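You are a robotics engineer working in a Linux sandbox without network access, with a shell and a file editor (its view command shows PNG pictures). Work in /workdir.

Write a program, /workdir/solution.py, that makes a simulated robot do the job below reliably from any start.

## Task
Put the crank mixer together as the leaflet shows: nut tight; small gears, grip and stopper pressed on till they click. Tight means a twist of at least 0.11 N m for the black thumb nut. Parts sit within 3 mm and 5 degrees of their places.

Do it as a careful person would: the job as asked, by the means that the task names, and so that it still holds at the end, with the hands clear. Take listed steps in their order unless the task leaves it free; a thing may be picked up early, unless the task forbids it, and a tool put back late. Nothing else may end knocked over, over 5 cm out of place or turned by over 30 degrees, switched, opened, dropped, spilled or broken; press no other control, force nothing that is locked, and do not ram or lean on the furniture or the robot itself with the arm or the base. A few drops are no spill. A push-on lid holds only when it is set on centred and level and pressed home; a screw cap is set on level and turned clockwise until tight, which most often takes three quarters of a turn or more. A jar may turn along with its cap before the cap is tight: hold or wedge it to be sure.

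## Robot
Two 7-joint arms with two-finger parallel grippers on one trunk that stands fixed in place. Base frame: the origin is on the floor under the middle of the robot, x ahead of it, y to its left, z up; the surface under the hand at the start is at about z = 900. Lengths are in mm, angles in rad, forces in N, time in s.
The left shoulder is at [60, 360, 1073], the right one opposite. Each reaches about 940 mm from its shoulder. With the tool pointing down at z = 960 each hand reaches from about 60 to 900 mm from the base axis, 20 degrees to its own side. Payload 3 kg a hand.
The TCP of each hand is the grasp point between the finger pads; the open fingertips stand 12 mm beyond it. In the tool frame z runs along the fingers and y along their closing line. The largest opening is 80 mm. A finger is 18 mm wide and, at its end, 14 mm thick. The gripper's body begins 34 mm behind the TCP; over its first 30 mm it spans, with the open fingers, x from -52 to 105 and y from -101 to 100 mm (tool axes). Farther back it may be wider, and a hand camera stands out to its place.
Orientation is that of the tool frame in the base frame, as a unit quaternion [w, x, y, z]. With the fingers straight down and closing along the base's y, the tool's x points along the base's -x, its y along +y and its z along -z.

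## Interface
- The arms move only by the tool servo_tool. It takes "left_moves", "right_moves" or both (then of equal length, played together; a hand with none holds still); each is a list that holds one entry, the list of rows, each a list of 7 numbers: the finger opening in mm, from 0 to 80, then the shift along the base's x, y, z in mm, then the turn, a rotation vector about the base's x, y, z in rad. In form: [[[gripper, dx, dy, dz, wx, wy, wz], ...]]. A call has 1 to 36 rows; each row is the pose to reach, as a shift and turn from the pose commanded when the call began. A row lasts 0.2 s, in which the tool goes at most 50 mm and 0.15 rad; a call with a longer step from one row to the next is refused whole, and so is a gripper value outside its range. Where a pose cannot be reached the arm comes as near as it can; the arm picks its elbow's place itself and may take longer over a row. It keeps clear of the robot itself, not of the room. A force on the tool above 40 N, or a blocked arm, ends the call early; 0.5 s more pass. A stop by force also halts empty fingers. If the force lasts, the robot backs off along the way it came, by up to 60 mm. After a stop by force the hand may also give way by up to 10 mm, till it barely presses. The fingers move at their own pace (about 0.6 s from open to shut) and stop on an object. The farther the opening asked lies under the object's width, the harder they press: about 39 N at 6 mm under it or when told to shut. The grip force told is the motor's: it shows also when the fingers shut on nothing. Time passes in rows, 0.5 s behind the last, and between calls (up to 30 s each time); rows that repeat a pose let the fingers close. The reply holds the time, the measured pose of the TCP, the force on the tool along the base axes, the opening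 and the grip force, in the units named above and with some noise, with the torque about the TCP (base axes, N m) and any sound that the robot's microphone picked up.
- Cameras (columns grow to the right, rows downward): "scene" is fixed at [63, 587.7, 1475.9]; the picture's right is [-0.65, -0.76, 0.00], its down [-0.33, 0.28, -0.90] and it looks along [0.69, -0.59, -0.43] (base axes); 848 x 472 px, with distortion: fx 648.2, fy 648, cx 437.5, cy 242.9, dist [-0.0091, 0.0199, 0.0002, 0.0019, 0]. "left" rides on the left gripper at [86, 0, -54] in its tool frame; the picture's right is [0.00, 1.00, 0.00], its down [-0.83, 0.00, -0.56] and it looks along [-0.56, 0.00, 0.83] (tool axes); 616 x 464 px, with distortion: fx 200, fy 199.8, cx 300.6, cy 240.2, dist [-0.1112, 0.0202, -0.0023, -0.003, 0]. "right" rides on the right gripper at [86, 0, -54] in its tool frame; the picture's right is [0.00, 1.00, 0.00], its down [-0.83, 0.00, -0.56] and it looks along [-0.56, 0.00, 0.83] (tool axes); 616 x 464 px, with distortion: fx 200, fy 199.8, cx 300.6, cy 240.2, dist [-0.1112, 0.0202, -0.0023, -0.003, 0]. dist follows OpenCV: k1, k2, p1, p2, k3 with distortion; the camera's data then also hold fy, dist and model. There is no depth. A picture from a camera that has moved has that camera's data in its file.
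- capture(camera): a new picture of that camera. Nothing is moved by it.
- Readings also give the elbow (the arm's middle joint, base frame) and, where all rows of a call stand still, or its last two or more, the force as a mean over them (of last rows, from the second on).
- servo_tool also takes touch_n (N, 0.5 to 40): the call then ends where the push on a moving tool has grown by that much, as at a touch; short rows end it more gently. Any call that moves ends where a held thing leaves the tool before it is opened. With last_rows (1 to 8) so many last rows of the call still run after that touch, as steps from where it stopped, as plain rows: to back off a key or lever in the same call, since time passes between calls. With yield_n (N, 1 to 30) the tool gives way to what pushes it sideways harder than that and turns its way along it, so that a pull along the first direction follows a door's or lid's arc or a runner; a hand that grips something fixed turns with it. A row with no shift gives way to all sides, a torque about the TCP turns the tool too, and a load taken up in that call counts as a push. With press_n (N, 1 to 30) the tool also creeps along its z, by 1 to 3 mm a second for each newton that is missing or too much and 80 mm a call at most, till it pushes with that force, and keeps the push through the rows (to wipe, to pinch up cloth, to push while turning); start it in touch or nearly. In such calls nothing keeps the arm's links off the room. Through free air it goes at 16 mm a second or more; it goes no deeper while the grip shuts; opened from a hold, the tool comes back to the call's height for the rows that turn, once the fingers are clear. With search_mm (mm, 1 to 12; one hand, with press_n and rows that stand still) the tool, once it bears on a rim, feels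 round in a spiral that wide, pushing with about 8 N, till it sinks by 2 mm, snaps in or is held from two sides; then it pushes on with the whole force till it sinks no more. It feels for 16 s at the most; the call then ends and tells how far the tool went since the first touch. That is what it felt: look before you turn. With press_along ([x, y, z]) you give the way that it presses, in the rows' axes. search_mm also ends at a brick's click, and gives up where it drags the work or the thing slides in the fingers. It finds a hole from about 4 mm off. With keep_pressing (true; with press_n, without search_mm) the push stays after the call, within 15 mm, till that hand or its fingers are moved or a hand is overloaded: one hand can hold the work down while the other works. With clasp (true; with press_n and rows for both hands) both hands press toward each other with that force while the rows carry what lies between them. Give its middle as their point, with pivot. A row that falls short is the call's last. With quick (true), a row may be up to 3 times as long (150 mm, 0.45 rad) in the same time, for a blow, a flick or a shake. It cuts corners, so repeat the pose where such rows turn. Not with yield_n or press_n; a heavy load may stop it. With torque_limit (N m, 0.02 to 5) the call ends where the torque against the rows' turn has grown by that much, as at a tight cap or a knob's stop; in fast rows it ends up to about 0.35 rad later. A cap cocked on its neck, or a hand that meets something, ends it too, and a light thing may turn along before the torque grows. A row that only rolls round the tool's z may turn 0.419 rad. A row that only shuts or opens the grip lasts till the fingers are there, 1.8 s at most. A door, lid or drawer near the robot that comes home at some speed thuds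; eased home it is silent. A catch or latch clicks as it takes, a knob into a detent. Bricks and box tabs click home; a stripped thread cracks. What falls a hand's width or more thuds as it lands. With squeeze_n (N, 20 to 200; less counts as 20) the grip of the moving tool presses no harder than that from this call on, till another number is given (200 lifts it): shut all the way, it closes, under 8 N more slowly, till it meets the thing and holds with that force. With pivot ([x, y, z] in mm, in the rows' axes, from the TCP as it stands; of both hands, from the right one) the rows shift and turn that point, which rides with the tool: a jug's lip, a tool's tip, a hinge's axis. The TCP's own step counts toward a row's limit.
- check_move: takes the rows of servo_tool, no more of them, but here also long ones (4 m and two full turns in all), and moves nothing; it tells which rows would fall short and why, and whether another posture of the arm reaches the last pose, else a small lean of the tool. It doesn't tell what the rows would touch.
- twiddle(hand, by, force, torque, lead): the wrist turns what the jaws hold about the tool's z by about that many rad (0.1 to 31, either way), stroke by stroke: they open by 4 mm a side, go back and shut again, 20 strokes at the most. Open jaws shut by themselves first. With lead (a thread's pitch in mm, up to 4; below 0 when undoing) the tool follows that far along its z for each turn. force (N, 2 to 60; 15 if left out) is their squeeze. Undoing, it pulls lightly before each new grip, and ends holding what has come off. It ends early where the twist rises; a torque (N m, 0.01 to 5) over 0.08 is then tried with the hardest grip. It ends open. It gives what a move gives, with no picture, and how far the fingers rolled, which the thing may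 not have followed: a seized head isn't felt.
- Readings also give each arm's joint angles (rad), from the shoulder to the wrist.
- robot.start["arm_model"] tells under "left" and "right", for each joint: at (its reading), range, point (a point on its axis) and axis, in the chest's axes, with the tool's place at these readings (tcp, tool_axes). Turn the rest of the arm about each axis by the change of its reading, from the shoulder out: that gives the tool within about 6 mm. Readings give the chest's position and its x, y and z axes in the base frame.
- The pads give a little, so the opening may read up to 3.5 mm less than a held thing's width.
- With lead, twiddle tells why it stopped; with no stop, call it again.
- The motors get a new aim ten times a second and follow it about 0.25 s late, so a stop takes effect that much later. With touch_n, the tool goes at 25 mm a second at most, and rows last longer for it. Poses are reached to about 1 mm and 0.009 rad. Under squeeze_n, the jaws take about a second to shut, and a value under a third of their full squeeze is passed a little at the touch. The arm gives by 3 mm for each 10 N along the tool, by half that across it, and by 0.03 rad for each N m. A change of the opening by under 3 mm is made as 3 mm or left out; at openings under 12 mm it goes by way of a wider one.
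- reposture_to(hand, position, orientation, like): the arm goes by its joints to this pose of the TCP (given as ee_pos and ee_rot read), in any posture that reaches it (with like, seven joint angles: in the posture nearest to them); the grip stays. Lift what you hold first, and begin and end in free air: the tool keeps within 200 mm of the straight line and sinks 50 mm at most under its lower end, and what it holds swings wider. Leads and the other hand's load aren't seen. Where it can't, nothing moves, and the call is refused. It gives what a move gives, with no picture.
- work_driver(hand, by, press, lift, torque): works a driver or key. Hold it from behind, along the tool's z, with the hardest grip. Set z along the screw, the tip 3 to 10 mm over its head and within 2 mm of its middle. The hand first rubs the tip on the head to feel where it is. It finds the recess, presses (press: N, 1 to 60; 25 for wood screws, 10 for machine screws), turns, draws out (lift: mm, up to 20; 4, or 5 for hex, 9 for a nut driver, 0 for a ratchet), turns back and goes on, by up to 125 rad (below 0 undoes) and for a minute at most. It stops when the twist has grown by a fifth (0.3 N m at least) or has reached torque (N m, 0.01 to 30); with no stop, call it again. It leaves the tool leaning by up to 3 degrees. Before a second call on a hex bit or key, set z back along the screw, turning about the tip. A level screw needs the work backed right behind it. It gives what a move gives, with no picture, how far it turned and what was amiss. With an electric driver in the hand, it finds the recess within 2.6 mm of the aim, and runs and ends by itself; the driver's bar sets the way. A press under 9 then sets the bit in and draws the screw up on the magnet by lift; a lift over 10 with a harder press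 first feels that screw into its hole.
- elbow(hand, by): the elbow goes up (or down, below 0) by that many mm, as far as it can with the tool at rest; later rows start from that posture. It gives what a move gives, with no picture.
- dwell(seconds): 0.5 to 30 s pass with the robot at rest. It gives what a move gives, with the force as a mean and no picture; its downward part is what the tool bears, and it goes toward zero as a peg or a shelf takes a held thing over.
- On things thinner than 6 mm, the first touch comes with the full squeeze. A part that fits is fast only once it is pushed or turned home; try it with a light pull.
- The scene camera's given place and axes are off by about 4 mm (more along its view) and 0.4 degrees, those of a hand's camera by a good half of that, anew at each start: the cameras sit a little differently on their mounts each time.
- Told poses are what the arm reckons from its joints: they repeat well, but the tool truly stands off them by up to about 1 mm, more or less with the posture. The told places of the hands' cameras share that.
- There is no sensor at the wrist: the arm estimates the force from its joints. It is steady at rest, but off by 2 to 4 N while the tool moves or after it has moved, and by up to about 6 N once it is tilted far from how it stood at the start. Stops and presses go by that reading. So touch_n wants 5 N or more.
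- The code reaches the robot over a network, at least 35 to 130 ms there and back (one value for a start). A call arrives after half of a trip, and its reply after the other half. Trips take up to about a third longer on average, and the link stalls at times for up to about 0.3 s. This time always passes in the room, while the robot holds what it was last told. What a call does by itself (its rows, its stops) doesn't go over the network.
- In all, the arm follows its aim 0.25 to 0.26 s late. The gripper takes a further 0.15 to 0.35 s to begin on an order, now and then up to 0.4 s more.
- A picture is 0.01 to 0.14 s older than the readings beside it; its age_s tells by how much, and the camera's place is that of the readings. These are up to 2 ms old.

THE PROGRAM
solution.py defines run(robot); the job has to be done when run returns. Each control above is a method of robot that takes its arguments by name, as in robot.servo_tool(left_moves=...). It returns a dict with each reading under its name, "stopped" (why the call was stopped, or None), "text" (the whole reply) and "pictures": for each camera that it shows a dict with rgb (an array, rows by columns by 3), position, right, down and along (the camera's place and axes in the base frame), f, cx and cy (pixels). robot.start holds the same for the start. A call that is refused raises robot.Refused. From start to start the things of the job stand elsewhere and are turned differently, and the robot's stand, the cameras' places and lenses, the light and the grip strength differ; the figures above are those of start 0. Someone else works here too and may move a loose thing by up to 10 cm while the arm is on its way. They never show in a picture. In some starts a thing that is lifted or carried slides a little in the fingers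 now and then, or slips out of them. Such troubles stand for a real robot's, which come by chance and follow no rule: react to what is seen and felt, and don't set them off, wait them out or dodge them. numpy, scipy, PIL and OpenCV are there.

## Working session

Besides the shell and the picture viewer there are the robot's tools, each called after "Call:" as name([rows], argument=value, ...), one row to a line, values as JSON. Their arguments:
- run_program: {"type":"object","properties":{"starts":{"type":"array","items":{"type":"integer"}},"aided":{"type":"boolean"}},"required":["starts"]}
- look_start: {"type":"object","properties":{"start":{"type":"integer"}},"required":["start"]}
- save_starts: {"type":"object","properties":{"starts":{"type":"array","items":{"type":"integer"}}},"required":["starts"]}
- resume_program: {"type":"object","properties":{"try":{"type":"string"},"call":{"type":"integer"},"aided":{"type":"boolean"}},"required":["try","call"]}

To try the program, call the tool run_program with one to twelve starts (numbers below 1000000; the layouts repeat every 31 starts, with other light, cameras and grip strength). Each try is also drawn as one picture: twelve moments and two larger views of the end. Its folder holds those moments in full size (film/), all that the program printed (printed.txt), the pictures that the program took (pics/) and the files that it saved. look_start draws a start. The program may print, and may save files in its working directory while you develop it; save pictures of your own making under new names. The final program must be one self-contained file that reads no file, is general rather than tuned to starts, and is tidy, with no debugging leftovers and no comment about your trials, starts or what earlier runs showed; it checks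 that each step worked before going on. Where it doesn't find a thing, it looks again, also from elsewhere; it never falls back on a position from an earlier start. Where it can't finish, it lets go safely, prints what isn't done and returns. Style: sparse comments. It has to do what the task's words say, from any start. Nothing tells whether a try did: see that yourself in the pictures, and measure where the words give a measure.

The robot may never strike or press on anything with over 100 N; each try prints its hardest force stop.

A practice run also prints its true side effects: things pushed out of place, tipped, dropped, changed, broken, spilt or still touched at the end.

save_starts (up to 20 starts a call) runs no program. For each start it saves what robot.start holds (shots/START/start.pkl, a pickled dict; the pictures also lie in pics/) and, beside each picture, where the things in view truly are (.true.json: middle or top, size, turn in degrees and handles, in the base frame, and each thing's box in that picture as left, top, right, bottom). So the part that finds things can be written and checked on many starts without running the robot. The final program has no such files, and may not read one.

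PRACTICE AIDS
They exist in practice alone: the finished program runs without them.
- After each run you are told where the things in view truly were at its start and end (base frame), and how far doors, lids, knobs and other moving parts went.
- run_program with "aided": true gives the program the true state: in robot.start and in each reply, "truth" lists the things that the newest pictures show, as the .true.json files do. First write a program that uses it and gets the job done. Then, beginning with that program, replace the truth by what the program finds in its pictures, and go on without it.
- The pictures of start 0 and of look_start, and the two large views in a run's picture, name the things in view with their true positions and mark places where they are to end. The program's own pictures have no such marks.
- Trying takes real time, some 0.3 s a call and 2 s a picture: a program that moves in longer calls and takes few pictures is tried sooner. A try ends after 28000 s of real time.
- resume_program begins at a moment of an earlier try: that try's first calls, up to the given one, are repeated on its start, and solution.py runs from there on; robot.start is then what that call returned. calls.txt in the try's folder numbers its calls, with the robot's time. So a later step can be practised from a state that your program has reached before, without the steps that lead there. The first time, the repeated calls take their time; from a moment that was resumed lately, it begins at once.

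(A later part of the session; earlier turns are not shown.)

```bash
cd /workdir; python3 - <<'E'
import json
for s in [15,28,17]:
  seen=set()
  for c in ['scene','left','right']:
    for t in json.load(open(f'shots/{s}/pics/000_{c}.true.json'))['things']:
        if t['name'] not in seen and any(k in t['name'] for k in ['leaf','scale','timer','dial']):
            seen.add(t['name']);print(s,t)
E
python3 - <<'E'
from PIL import Image
import os
os.chdir('/workdir')
ims=[Image.open(f'shots/{s}/pics/000_scene.png') for s in [2,6,13,15,17,19]]
print([i.size for i in ims])
W=848;H=480
o=Image.new('RGB',(W*2,H*3))
for k,i in enumerate(ims): o.paste(i,((k%2)*W,(k//2)*H))
o.save('pics/m.png')
E
```

```text
15 {'name': 'kitchen scale tare button', 'centre': [664.0, 465.0, 919.0], 'handles': [[664.0, 465.0, 921.0]], 'moves': 'slides', 'axis': [0.0, 0.0, -1.0], 'now': -0.0, 'shut_open': [0.0, 2.0]}
15 {'name': 'kitchen scale', 'centre': [750.0, 520.0, 909.0], 'size': [170.0, 220.0, 18.0], 'yaw': -90.0, 'tilt': 0, 'foot_top_z': [900.0, 918.0], 'box': [113, 124, 196, 195]}
15 {'name': 'leaflet', 'centre': [959.0, -275.0, 1033.0], 'size': [420.0, 193.0, 265.0], 'yaw': -90.0, 'tilt': 0, 'foot_top_z': [900.0, 1165.0], 'box': [463, -5, 739, 151]}
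28 {'name': 'leaflet', 'centre': [986.0, -271.0, 1033.0], 'size': [420.0, 193.0, 265.0], 'yaw': -96.0, 'tilt': 0, 'foot_top_z': [900.0, 1165.0], 'box': [209, 85, 397, 266]}
28 {'name': 'kitchen scale tare button', 'centre': [664.0, 465.0, 919.0], 'handles': [[664.0, 465.0, 921.0]], 'moves': 'slides', 'axis': [0.0, 0.0, -1.0], 'now': -0.0, 'shut_open': [0.0, 2.0]}
28 {'name': 'dial', 'centre': [890.0, 350.0, 948.0], 'moves': 'turns', 'axis': [0.0, 0.0, -1.0], 'pivot': [890.0, 350.0, 939.0], 'now': 0.0, 'shut_open': [0.0, 355.0], 'box': [127, 364, 182, 409]}
17 {'name': 'kitchen scale tare button', 'centre': [664.0, 515.0, 919.0], 'handles': [[664.0, 515.0, 921.0]], 'moves': 'slides', 'axis': [0.0, 0.0, -1.0], 'now': -0.0, 'shut_open': [0.0, 2.0], 'box': [190, 488, 204, 490]}
17 {'name': 'dial', 'centre': [890.0, 400.0, 948.0], 'moves': 'turns', 'axis': [0.0, 0.0, -1.0], 'pivot': [890.0, 400.0, 939.0], 'now': 0.0, 'shut_open': [0.0, 355.0], 'box': [111, 351, 164, 388]}
17 {'name': 'kitchen timer', 'centre': [890.0, 400.0, 917.0], 'size': [62.0, 62.0, 34.0], 'yaw': -90.0, 'tilt': 0, 'foot_top_z': [900.0, 934.0], 'box': [113, 385, 121, 391]}
[(848, 472), (848, 472), (848, 472), (848, 472), (848, 472), (848, 472)]
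```

View /workdir/pics/m.png

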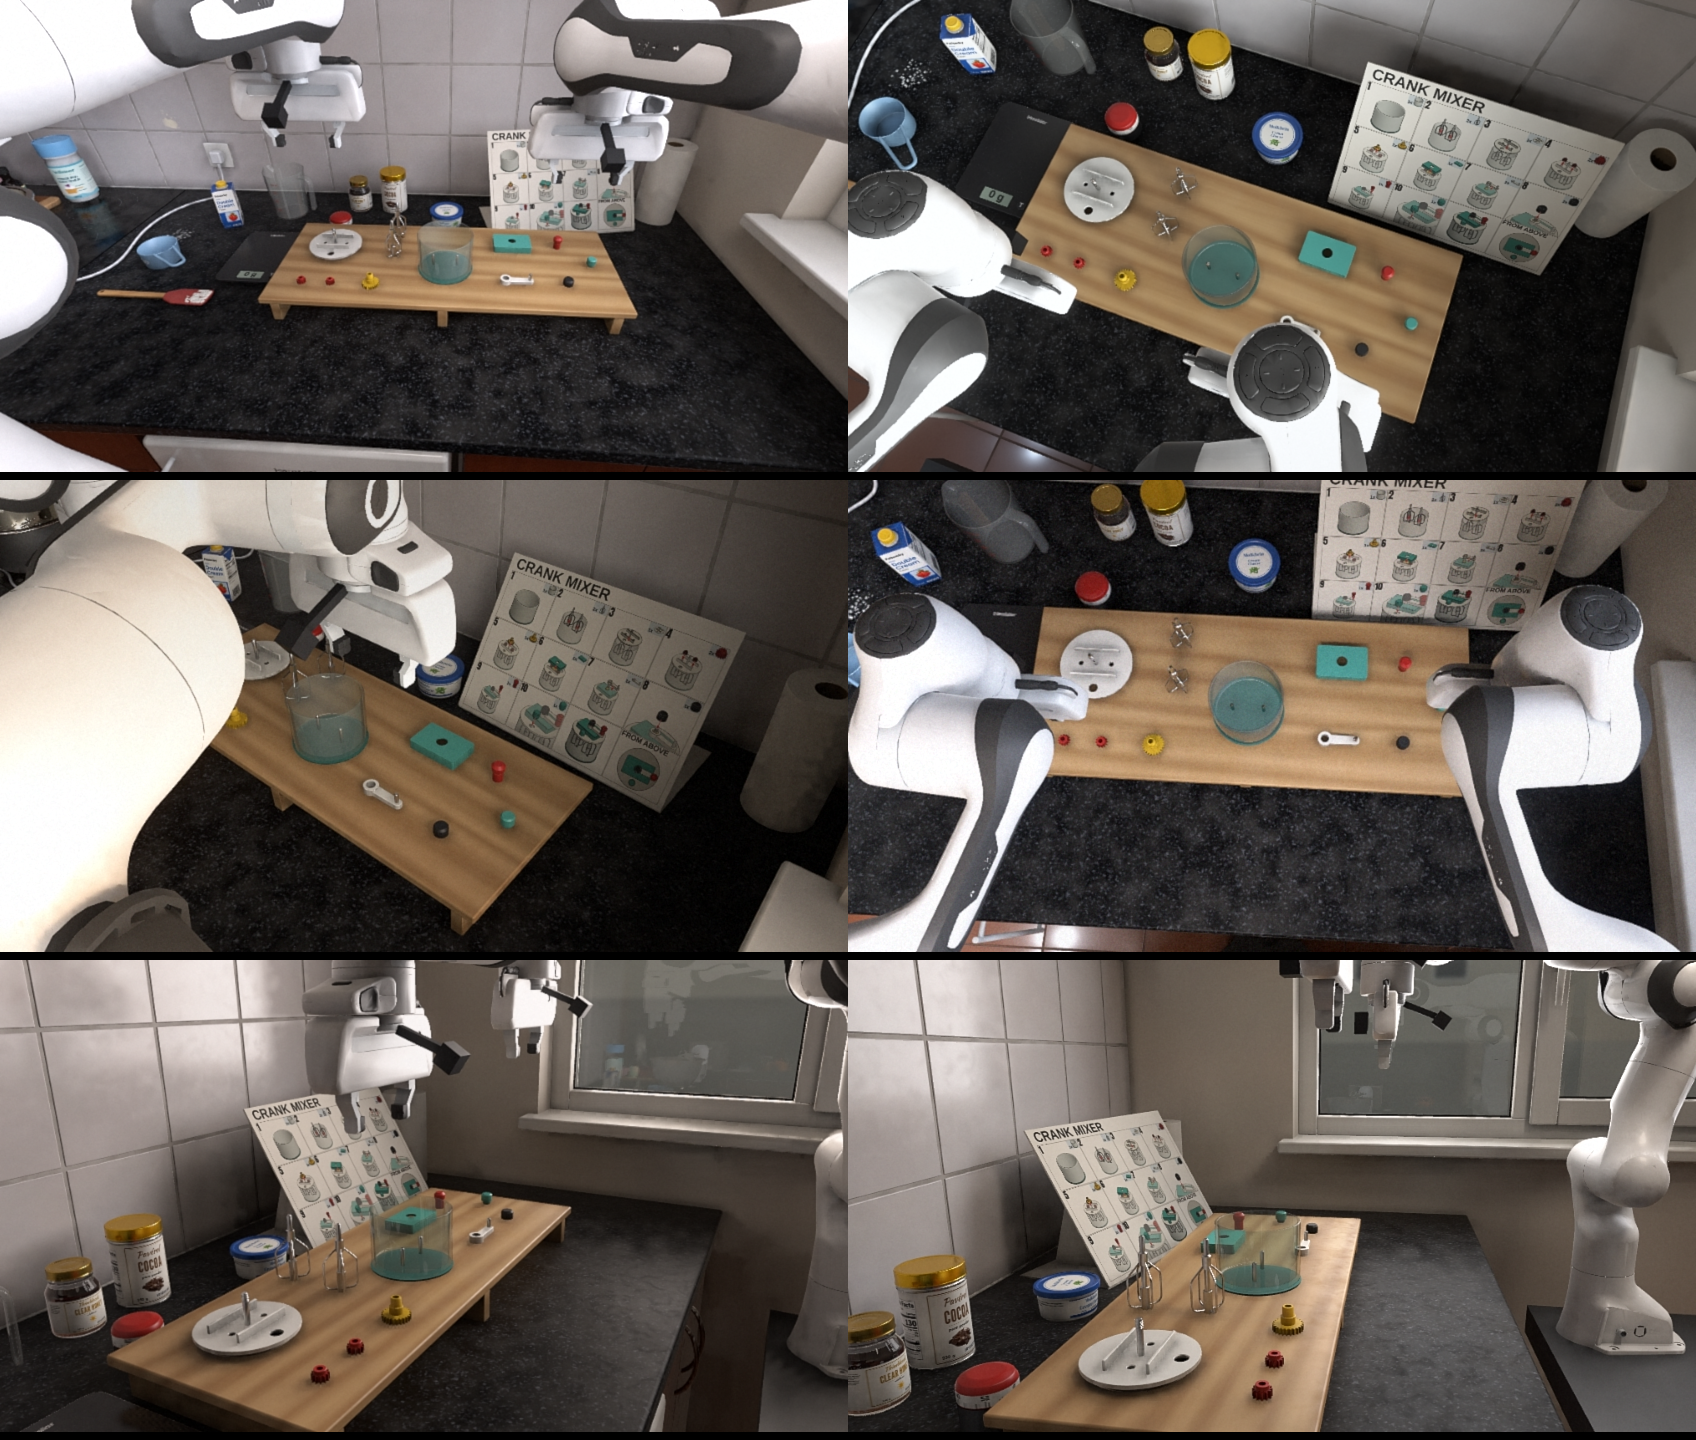

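```bash
cd /workdir; mkdir -p dev; cat > dev/base.py <<'E'
import numpy as np, cv2, pickle
from scipy.spatial.transform import Rotation as Rot

DOWN = np.diag([-1.0, 1.0, -1.0])
def rz(a): return Rot.from_rotvec([0, 0, a]).as_matrix()
def ry(a): return Rot.from_rotvec([0, a, 0]).as_matrix()
def rx(a): return Rot.from_rotvec([a, 0, 0]).as_matrix()
CAM = np.array([86., 0, -54])

class Bot:
    def __init__(s, robot):
        s.r = robot; s.last = dict(robot.start); s.grip = {h: s.last[h+'_gripper_width'] for h in ('left','right')}; s.n = 0
    def pos(s, h): return np.array(s.last[h + '_ee_pos'], float)
    def rot(s, h):
        w, x, y, z = s.last[h + '_ee_rot']
        return Rot.from_quat([x, y, z, w]).as_matrix()
    def rows(s, h, rows, **kw):
        rep = s.r.servo_tool(**{h + '_moves': [[[float(v) for v in r] for r in rows]]}, **kw)
        s.last.update(rep); s.grip[h] = rows[-1][0]
        if rep['stopped']: print('STOP', rep['stopped'])
        return rep
    def move(s, h, p, R=None, g=None, step=40, **kw):
        g = s.grip[h] if g is None else g
        while True:
            d = np.array(p, float) - s.pos(h)
            w = np.zeros(3) if R is None else Rot.from_matrix(R @ s.rot(h).T).as_rotvec()
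            n = int(max(1, np.ceil(np.linalg.norm(d) / step), np.ceil(np.linalg.norm(w) / 0.13)))
            m = min(n, 36)
            rep = s.rows(h, [[g, *(d * (i + 1) / n), *(w * (i + 1) / n)] for i in range(m)], **kw)
            if m == n or rep['stopped']: return rep
    def snap(s, cam, name):
        rep = s.r.capture(camera=cam)
        s.last.update(rep)
        p = rep['pictures'][cam]
        pickle.dump(rep, open(f'{name}.pkl', 'wb'))
        return p
def truth(rep, name):
    return [t for t in rep['truth'] if t['name'] == name]
E
cat dev/base.py > solution.py; cat >> solution.py <<'E'

def run(robot):
    b = Bot(robot)
    print(robot.start['truth'])
    R = ry(-0.45) @ DOWN
    n = np.array([-0.87, 0, 0.5]); up = np.array([0.5, 0, 0.87])
    c = np.array([990., -325, 1033])
    k = 0
    for u in (60, -40):
        for y in (150, 50, -50, -150):
            cam = c + n * 175 + up * u + [0, y, 0]
            rep = b.move('right', cam - R @ CAM, R)
            if k == 0: print(rep['text'], rep.keys())
            print(b.pos('right'), cam - R @ CAM)
            b.snap('right', f'leaf{k}'); k += 1
    b.snap('scene', 'sc')
E
```

```text
(no output)
```

Call:
run_program(starts=[0], aided=true)

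```text
start 0: the program ran to its end; ended at 13 s after 17 calls; force stops 0; side effects: none; picture: runs/004_start0/film.png
truly, at the start (base frame, mm): mixer jar middle [710.0, -10.0, 1010.0], turned -90.0 degrees; wire beater middle [835.0, 115.0, 1013.0], turned -90.0 degrees; wire beater middle [750.0, 115.0, 1013.0], turned -90.0 degrees; geared lid middle [780.0, 265.0, 991.0], turned -90.0 degrees; large yellow gear middle [640.0, 150.0, 979.0], turned -90.0 degrees; gear cover middle [805.0, -170.0, 973.0], turned -90.0 degrees; white crank middle [665.0, -169.0, 976.0], turned -90.0 degrees; small red gear middle [640.0, 305.0, 970.0], turned -90.0 degrees; small red gear middle [640.0, 240.0, 970.0], turned -90.0 degrees; black thumb nut middle [665.0, -280.0, 972.0], turned -90.0 degrees; red crank grip middle [805.0, -280.0, 980.0], turned -90.0 degrees; teal stopper middle [735.0, -345.0, 974.0], turned -90.0 degrees; pastry board middle [735.0, -10.0, 942.0], turned -90.0 degrees; kitchen scale tare button middle [714.0, 415.0, 919.0], slid to -0.0 (shut 0.0, open 2.0)
truly, at the end (base frame, mm): mixer jar middle [710.0, -10.0, 1010.0], turned -90.0 degrees; wire beater middle [835.0, 115.0, 1013.0], turned -90.0 degrees; wire beater middle [750.0, 115.0, 1013.0], turned -90.0 degrees; geared lid middle [780.0, 265.0, 991.0], turned -90.0 degrees; large yellow gear middle [640.0, 150.0, 979.0], turned -90.0 degrees; gear cover middle [805.0, -170.0, 973.0], turned -90.0 degrees; white crank middle [665.0, -169.0, 976.0], turned -90.0 degrees; small red gear middle [640.0, 305.0, 970.0], turned -90.0 degrees; small red gear middle [640.0, 240.0, 970.0], turned -90.0 degrees; black thumb nut middle [665.0, -280.0, 972.0],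 turned -90.0 degrees; red crank grip middle [805.0, -280.0, 980.0], turned -90.0 degrees; teal stopper middle [735.0, -345.0, 974.0], turned -90.0 degrees; leaflet middle [1068.0, -331.0, 1033.0], turned -92.0 degrees; kitchen roll middle [1090.0, -630.0, 1015.0], turned -90.0 degrees; pastry board middle [735.0, -10.0, 942.0], turned -90.0 degrees; kitchen scale tare button middle [714.0, 415.0, 919.0], slid to -0.0 (shut 0.0, open 2.0)
truly, parts that move: kitchen scale tare button slides from 0 (shut) to 2 (open) mm: -0 at the start, -0 to -0 on the way, -0 at the end
0], 'size': [22.0, 22.0, 32.0], 'yaw': -90.0, 'tilt': 0, 'foot_top_z': [964.0, 996.0]}, {'name': 'teal stopper', 'centre': [735.0, -345.0, 974.0], 'size': [21.0, 21.0, 21.0], 'yaw': -90.0, 'tilt': 0, 'foot_top_z': [964.0, 985.0]}, {'name': 'pastry board', 'centre': [735.0, -10.0, 942.0], 'size': [780.0, 310.0, 84.0], 'yaw': -90.0, 'tilt': 0, 'foot_top_z': [900.0, 984.0]}, {'name': 'kitchen scale tare button', 'centre': [714.0, 415.0, 919.0], 'handles': [[714.0, 415.0, 921.0]], 'moves': 'slides', 'axis': [0.0, 0.0, -1.0], 'now': -0.0, 'shut_open': [0.0, 2.0]}]
clock: 3.0
left_ee_pos: [537.6, 204.3, 1254.0]
left_ee_rot: [0.0, 0.0, 1.0, 0.0]
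left_wrist_force: [0.6, -0.1, -0.5]
left_moment: [0.0, 0.03, 0.05]
left_gripper_width: 80.0
left_grip_force: 0.1
left_joint angles: [0.188, -0.176, 0.113, 1.798, 0.021, 1.518, 0.298]
left_elbow: [83.1, 346.1, 1397.9]
right_ee_pos: [850.1, -191.4, 1184.1]
right_ee_rot: [0.156, 0.0, 0.988, 0.002]
right_wrist_force: [-0.4, -0.2, -0.2]
right_moment: [0.14, 0.07, 0.01]
right_gripper_width: 80.0
right_grip_force: 0.1
right_joint angles: [0.216, 0.951, 0.04, 0.396, -0.101, 1.489, 0.23]
right_elbow: [356.9, -291.1, 1189.0]
right hand out of reach, approached as far as the arm can: row 7 (row 7: the arm is stretched; short by 4.0 mm and 0.0 rad)
right joints allow a turn about the tool's z of: [1.92, -3.84]
chest position: [0.3, -0.1, 1072.9]
chest axes: [[1.0, 0.0, -0.0002], [0.0, 1.0, 0.0001], [0.0002, -0.0001, 1.0]] dict_keys(['stopped', 'text', 'clock', 'left_ee_pos', 'left_ee_rot', 'left_wrist_force', 'left_moment', 'left_gripper_width', 'left_grip_force', 'left_joint angles', 'left_elbow', 'right_ee_pos', 'right_ee_rot', 'right_wrist_force', 'right_moment', 'right_gripper_width', 'right_grip_force', 'right_joint angles', 'right_elbow', 'right hand out of reach, approached as far as the arm can', "right joints allow a turn about the tool's z of", 'chest position', 'chest axes', 'truth', 'pictures'])
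[ 850.1 -191.4 1184.1] [ 968.67658964 -175.         1161.48289241]
[ 851.5 -192.7 1183. ] [ 968.67658964 -275.         1161.48289241]
[ 862.5 -213.2 1179.3] [ 968.67658964 -375.         1161.48289241]
[ 870.  -236.  1177.7] [ 968.67658964 -475.         1161.48289241]
[ 903.9 -189.9 1099.5] [ 918.67658964 -175.         1074.48289241]
[ 918.7 -274.7 1074.9] [ 918.67658964 -275.         1074.48289241]
[ 919.  -374.1 1074.5] [ 918.67658964 -375.         1074.48289241]
[ 918.9 -474.5 1074.2] [ 918.67658964 -475.         1074.48289241]
```

```bash
cd /workdir; ls -R runs/004_start0 | head -60; cat runs/004_start0/calls.txt | cut -c1-200; python3 - <<'E'
import pickle,numpy as np,cv2
ims=[pickle.load(open(f'runs/004_start0/leaf{k}.pkl','rb'))['pictures']['right']['rgb'][::-1,::-1] for k in (0,3,5,7)]
o=np.vstack([np.hstack(ims[:2]),np.hstack(ims[2:])])
cv2.imwrite('pics/m.png',cv2.resize(o[...,::-1],None,fx=1.5,fy=1.5,interpolation=cv2.INTER_CUBIC))
E
```

```text
runs/004_start0:
calls.txt
film
film.png
leaf0.pkl
leaf1.pkl
leaf2.pkl
leaf3.pkl
leaf4.pkl
leaf5.pkl
leaf6.pkl
leaf7.pkl
pics
printed.txt
sc.pkl
solution.py

runs/004_start0/film:
00_0s.png
01_0s.png
02_6s.png
03_6s.png
04_6s.png
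05_11s.png
06_11s.png
07_12s.png
08_12s.png
09_12s.png
10_13s.png
11_13s.png

runs/004_start0/pics:
000_left.json
000_left.png
000_right.json
000_right.png
000_scene.json
000_scene.png
002_right.json
002_right.png
004_right.json
004_right.png
007_right.json
007_right.png
009_right.json
009_right.png
011_right.json
011_right.png
013_right.json
013_right.png
016_right.json
016_right.png
018_right.json
018_right.png
019_scene.json
019_scene.png
1 3.0 s servo_tool
2 3.1 s capture
3 4.6 s servo_tool
4 4.6 s capture
5 5.5 s servo_tool
6 5.6 s capture
7 6.5 s servo_tool
8 6.5 s capture
9 7.9 s servo_tool
10 8.0 s capture
11 9.2 s servo_tool
12 9.3 s capture
13 11.2 s servo_tool
14 11.2 s capture
15 12.4 s servo_tool
16 12.4 s capture
17 12.5 s capture
```

View /workdir/pics/m.png

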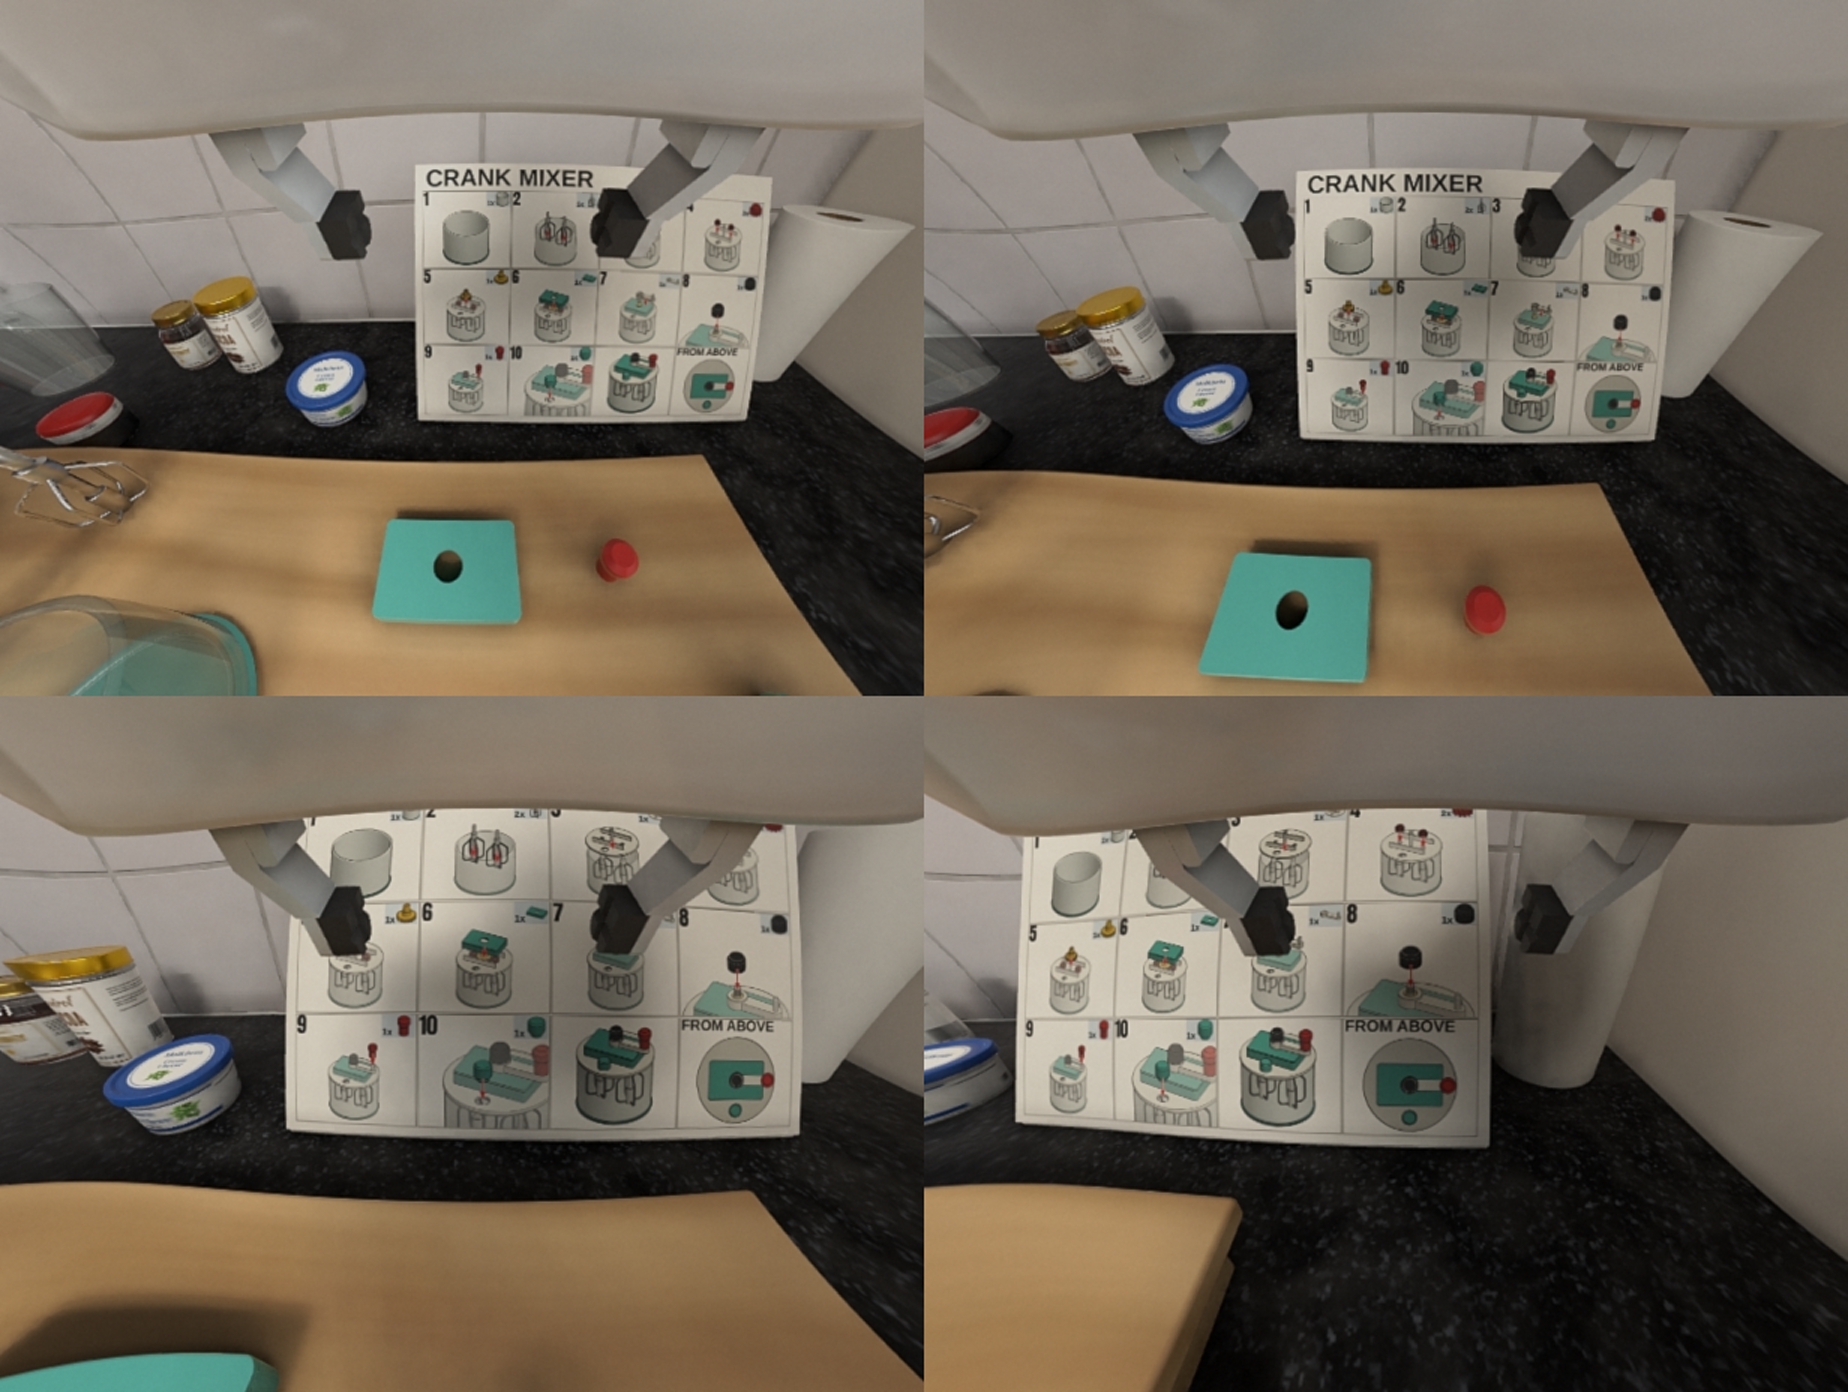

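```bash
cd /workdir; cat dev/base.py > solution.py; cat >> solution.py <<'E'

def look(b, h, target, dist, tilt, yaw, name, off=0.0):
    R = rz(yaw) @ ry(-tilt) @ DOWN
    a = np.radians(34.3 - off)
    along = R @ np.array([-np.sin(a), 0, np.cos(a)])
    cam = np.array(target, float) - along * dist
    p = cam - R @ CAM
    b.move(h, p, R)
    b.move(h, p, R)
    print(name, b.pos(h), p.round(1))
    b.snap(h, name)

def run(robot):
    b = Bot(robot)
    n = np.array([-0.87, 0, 0.5]); up = np.array([0.5, 0, 0.87])
    c = np.array([945., -275, 1033])
    k = 0
    b.move('right', [800, -200, 1250], DOWN)
    for u in (85, 10, -60):
        for y in (100, -100):
            look(b, 'right', c + up * u + [0, y, 0], 140, 0.45, 0, f'leaf{k}'); k += 1
    b.move('right', [750, -250, 1200], DOWN)
    T = {t['name']: np.array(t['centre']) for t in robot.start['truth']}
    for nm in ['gear cover', 'red crank grip', 'teal stopper', 'black thumb nut', 'white crank']:
        s = nm.split()[-1]
        t = T[nm]
        b.move('right', [*(t[:2] + [0, 0]), 1100], DOWN)
        b.move('right', [*(t[:2] + [60, 0]), 1030], DOWN); b.snap('right', s + '_top')
        b.move('right', [*(t[:2] + [0, 0]), 1015], DOWN); b.snap('right', s + '_mid')
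        b.move('right', [*(t[:2] + [0, 0]), 1100], DOWN)
    b.move('right', [600, -300, 1250], DOWN)
    for nm, z in [('large yellow gear', 1015), ('small red gear', 1000), ('geared lid', 1040), ('wire beater', 1085), ('mixer jar', 1080)]:
        s = nm.split()[1]
        t = T[nm]
        b.move('left', [*(t[:2] + [0, 0]), 1150], DOWN)
        b.move('left', [*(t[:2] + [70, 0]), 1150], DOWN)
        b.move('left', [*(t[:2] + [70, 0]), max(z, 1085 if s != 'red' else 1035)], DOWN); b.snap('left', s + '_top')
        b.move('left', [*(t[:2] + [0, 0]), max(z, 1085 if s != 'red' else 1035)], DOWN)
        b.move('left', [*(t[:2] + [0, 0]), z], DOWN); b.snap('left', s + '_mid')
        b.move('left', [*(t[:2] + [0, 0]), 1150], DOWN)
E
```

```text
(no output)
```

Call:
run_program(starts=[15], aided=true)

```text
start 15: the program crashed; ended at 0 s after 1 calls; force stops 0; side effects: none; picture: runs/005_start15/film.png
truly, at the start (base frame, mm): mixer jar middle [660.0, 40.0, 1010.0], turned -90.0 degrees; wire beater middle [785.0, 165.0, 1013.0], turned -90.0 degrees; wire beater middle [700.0, 165.0, 1013.0], turned -90.0 degrees; geared lid middle [730.0, 315.0, 991.0], turned -90.0 degrees; large yellow gear middle [590.0, 200.0, 979.0], turned -90.0 degrees; gear cover middle [755.0, -120.0, 973.0], turned -90.0 degrees; white crank middle [615.0, -119.0, 976.0], turned -90.0 degrees; small red gear middle [590.0, 355.0, 970.0], turned -90.0 degrees; small red gear middle [590.0, 290.0, 970.0], turned -90.0 degrees; black thumb nut middle [615.0, -230.0, 972.0], turned -90.0 degrees; red crank grip middle [755.0, -230.0, 980.0], turned -90.0 degrees; teal stopper middle [685.0, -295.0, 974.0], turned -90.0 degrees; kitchen scale tare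 button middle [664.0, 465.0, 919.0], slid to -0.0 (shut 0.0, open 2.0); pastry board middle [685.0, 40.0, 942.0], turned -90.0 degrees; kitchen scale middle [750.0, 520.0, 909.0], turned -90.0 degrees; leaflet middle [959.0, -275.0, 1033.0], turned -90.0 degrees
truly, at the end (base frame, mm): mixer jar middle [660.0, 40.0, 1010.0], turned -90.0 degrees; wire beater middle [785.0, 165.0, 1013.0], turned -90.0 degrees; wire beater middle [700.0, 165.0, 1013.0], turned -90.0 degrees; geared lid middle [730.0, 315.0, 991.0], turned -90.0 degrees; large yellow gear middle [590.0, 200.0, 979.0], turned -90.0 degrees; gear cover middle [755.0, -120.0, 973.0], turned -90.0 degrees; white crank middle [615.0, -119.0, 976.0], turned -90.0 degrees; small red gear middle [590.0, 355.0, 970.0], turned -90.0 degrees; small red gear middle [590.0, 290.0, 970.0], turned -90.0 degrees; black thumb nut middle [615.0, -230.0, 972.0], turned -90.0 degrees; red crank grip middle [755.0, -230.0, 980.0], turned -90.0 degrees; teal stopper middle [685.0, -295.0, 974.0], turned -90.0 degrees; kitchen scale tare button middle [664.0, 465.0, 919.0], slid to -0.0 (shut 0.0, open 2.0); pastry board middle [685.0, 40.0, 942.0], turned -90.0 degrees; kitchen scale middle [750.0, 520.0, 909.0], turned -90.0 degrees; leaflet middle [959.0, -275.0, 1033.0], turned -90.0 degrees
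truly, parts that move: kitchen scale tare button slides from 0 (shut) to 2 (open) mm: -0 at the start, -0 to -0 on the way, -0 at the end
Traceback (most recent call last):
  File "solution.py", line 56, in run
    b.move('right', [800, -200, 1250], DOWN)
    ~~~~~~^^^^^^^^^^^^^^^^^^^^^^^^^^^^^^^^^^
  File "solution.py", line 29, in move
    rep = s.rows(h, [[g, *(d * (i + 1) / n), *(w * (i + 1) / n)] for i in range(m)], **kw)
  File "solution.py", line 18, in rows
    rep = s.r.servo_tool(**{h + '_moves': [[[float(v) for v in r] for r in rows]]}, **kw)
Refused: 80.2 is not a number from 0 to 80
```

```bash
cd /workdir; sed -i "s/s.grip = {h: s.last\[h+'_gripper_width'\] for/s.grip = {h: min(80, s.last[h+'_gripper_width']) for/" dev/base.py solution.py; grep -n "s.grip = " solution.py
```

```text
12:        s.r = robot; s.last = dict(robot.start); s.grip = {h: min(80, s.last[h+'_gripper_width']) for h in ('left','right')}; s.n = 0
```

Call:
run_program(starts=[15], aided=true)

```text
start 15: the program ran to its end; ended at 83 s after 91 calls; force stops 0; side effects: none; picture: runs/006_start15/film.png
truly, at the start (base frame, mm): mixer jar middle [660.0, 40.0, 1010.0], turned -90.0 degrees; wire beater middle [785.0, 165.0, 1013.0], turned -90.0 degrees; wire beater middle [700.0, 165.0, 1013.0], turned -90.0 degrees; geared lid middle [730.0, 315.0, 991.0], turned -90.0 degrees; large yellow gear middle [590.0, 200.0, 979.0], turned -90.0 degrees; gear cover middle [755.0, -120.0, 973.0], turned -90.0 degrees; white crank middle [615.0, -119.0, 976.0], turned -90.0 degrees; small red gear middle [590.0, 355.0, 970.0], turned -90.0 degrees; small red gear middle [590.0, 290.0, 970.0], turned -90.0 degrees; black thumb nut middle [615.0, -230.0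, 972.0], turned -90.0 degrees; red crank grip middle [755.0, -230.0, 980.0], turned -90.0 degrees; teal stopper middle [685.0, -295.0, 974.0], turned -90.0 degrees; kitchen scale tare button middle [664.0, 465.0, 919.0], slid to -0.0 (shut 0.0, open 2.0); pastry board middle [685.0, 40.0, 942.0], turned -90.0 degrees; kitchen scale middle [750.0, 520.0, 909.0], turned -90.0 degrees; leaflet middle [959.0, -275.0, 1033.0], turned -90.0 degrees
truly, at the end (base frame, mm): mixer jar middle [755.0, 12.0, 1010.0], turned -86.0 degrees; wire beater middle [785.0, 165.0, 1013.0], turned -90.0 degrees; wire beater middle [700.0, 165.0, 1013.0], turned -90.0 degrees; geared lid middle [730.0, 315.0, 991.0], turned -90.0 degrees; large yellow gear middle [590.0, 200.0, 979.0], turned -90.0 degrees; gear cover middle [755.0, -120.0, 973.0], turned -90.0 degrees; white crank middle [615.0, -119.0, 976.0], turned -90.0 degrees; small red gear middle [590.0, 355.0, 970.0], turned -90.0 degrees; small red gear middle [590.0, 290.0, 970.0], turned -90.0 degrees; black thumb nut middle [615.0, -230.0, 972.0], turned -90.0 degrees; red crank grip middle [755.0, -230.0, 980.0], turned -90.0 degrees; teal stopper middle [685.0, -295.0, 974.0], turned -90.0 degrees; pastry board middle [685.0, 40.0, 942.0], turned -90.0 degrees; lid middle [960.0, 50.0, 944.0], turned -82.0 degrees; cream cheese tub middle [960.0, 50.0, 923.0], turned -82.0 degrees; dial middle [890.0, 350.0, 948.0], turned to 0.0 degrees (shut 0.0, open 355.0)
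truly, parts that move: kitchen scale tare button slides from 0 (shut) to 2 (open) mm: -0 at the start, -0 to -0 on the way, -0 at the end; dial turns from 0 (shut) to 355 (open) degrees: 0 at the start, 0 to 0 on the way, 0 at the end
leaf0 [ 754.5 -225.6 1244. ] [ 967.1 -175.  1165.6]
leaf1 [ 795.6 -258.5 1225.1] [ 967.1 -375.  1165.6]
leaf2 [ 859.4 -217.1 1162.7] [ 929.6 -175.  1100.3]
leaf3 [ 925.1 -369.4 1102.1] [ 929.6 -375.  1100.3]
leaf4 [ 894.  -174.2 1040.7] [ 894.6 -175.  1039.4]
leaf5 [ 894.2 -376.3 1039.5] [ 894.6 -375.  1039.4]
```

```bash
cd /workdir; cat > dev/mont.py <<'E'
import pickle,numpy as np,cv2,sys
def load(f):
    if f.endswith('.pkl'):
        p=pickle.load(open(f,'rb'))
        if 'pictures' in p: p=list(p['pictures'].values())[0]
        return p['rgb']
    return cv2.imread(f)[...,::-1]
def mont(files,cols=2,scale=1.5,crop=None,out='pics/m.png',flip=True,gamma=1.0):
    ims=[]
    for f in files:
        im=load(f)
        if crop: im=im[crop[1]:crop[3],crop[0]:crop[2]]
        if flip: im=im[::-1,::-1]
        im=cv2.resize(np.ascontiguousarray(im[...,::-1]),None,fx=scale,fy=scale,interpolation=cv2.INTER_CUBIC)
        if gamma!=1: im=(255*(im/255.)**gamma).astype(np.uint8)
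        cv2.putText(im,f.split('/')[-1],(5,18),0,0.55,(0,255,255),1)
        ims.append(im)
    while len(ims)%cols: ims.append(np.zeros_like(ims[0]))
    cv2.imwrite(out,np.vstack([np.hstack(ims[i:i+cols]) for i in range(0,len(ims),cols)]))
E
python3 - <<'E'
import sys;sys.path.insert(0,'dev')
from mont import *
d='runs/006_start15/'
mont([d+f'leaf{k}.pkl' for k in (2,3,4,5)],scale=2,crop=(70,60,550,400))
mont([d+f'{k}_{v}.pkl' for k in ['cover','grip','stopper','nut','crank'] for v in ('top','mid')],cols=4,scale=1.5,crop=(150,40,450,340),out='pics/m2.png')
mont([d+f'{k}_{v}.pkl' for k in ['yellow','red','lid','beater','jar'] for v in ('top','mid')],cols=4,scale=1.5,crop=(150,40,450,340),out='pics/m3.png')
E
```

```text
(no output)
```

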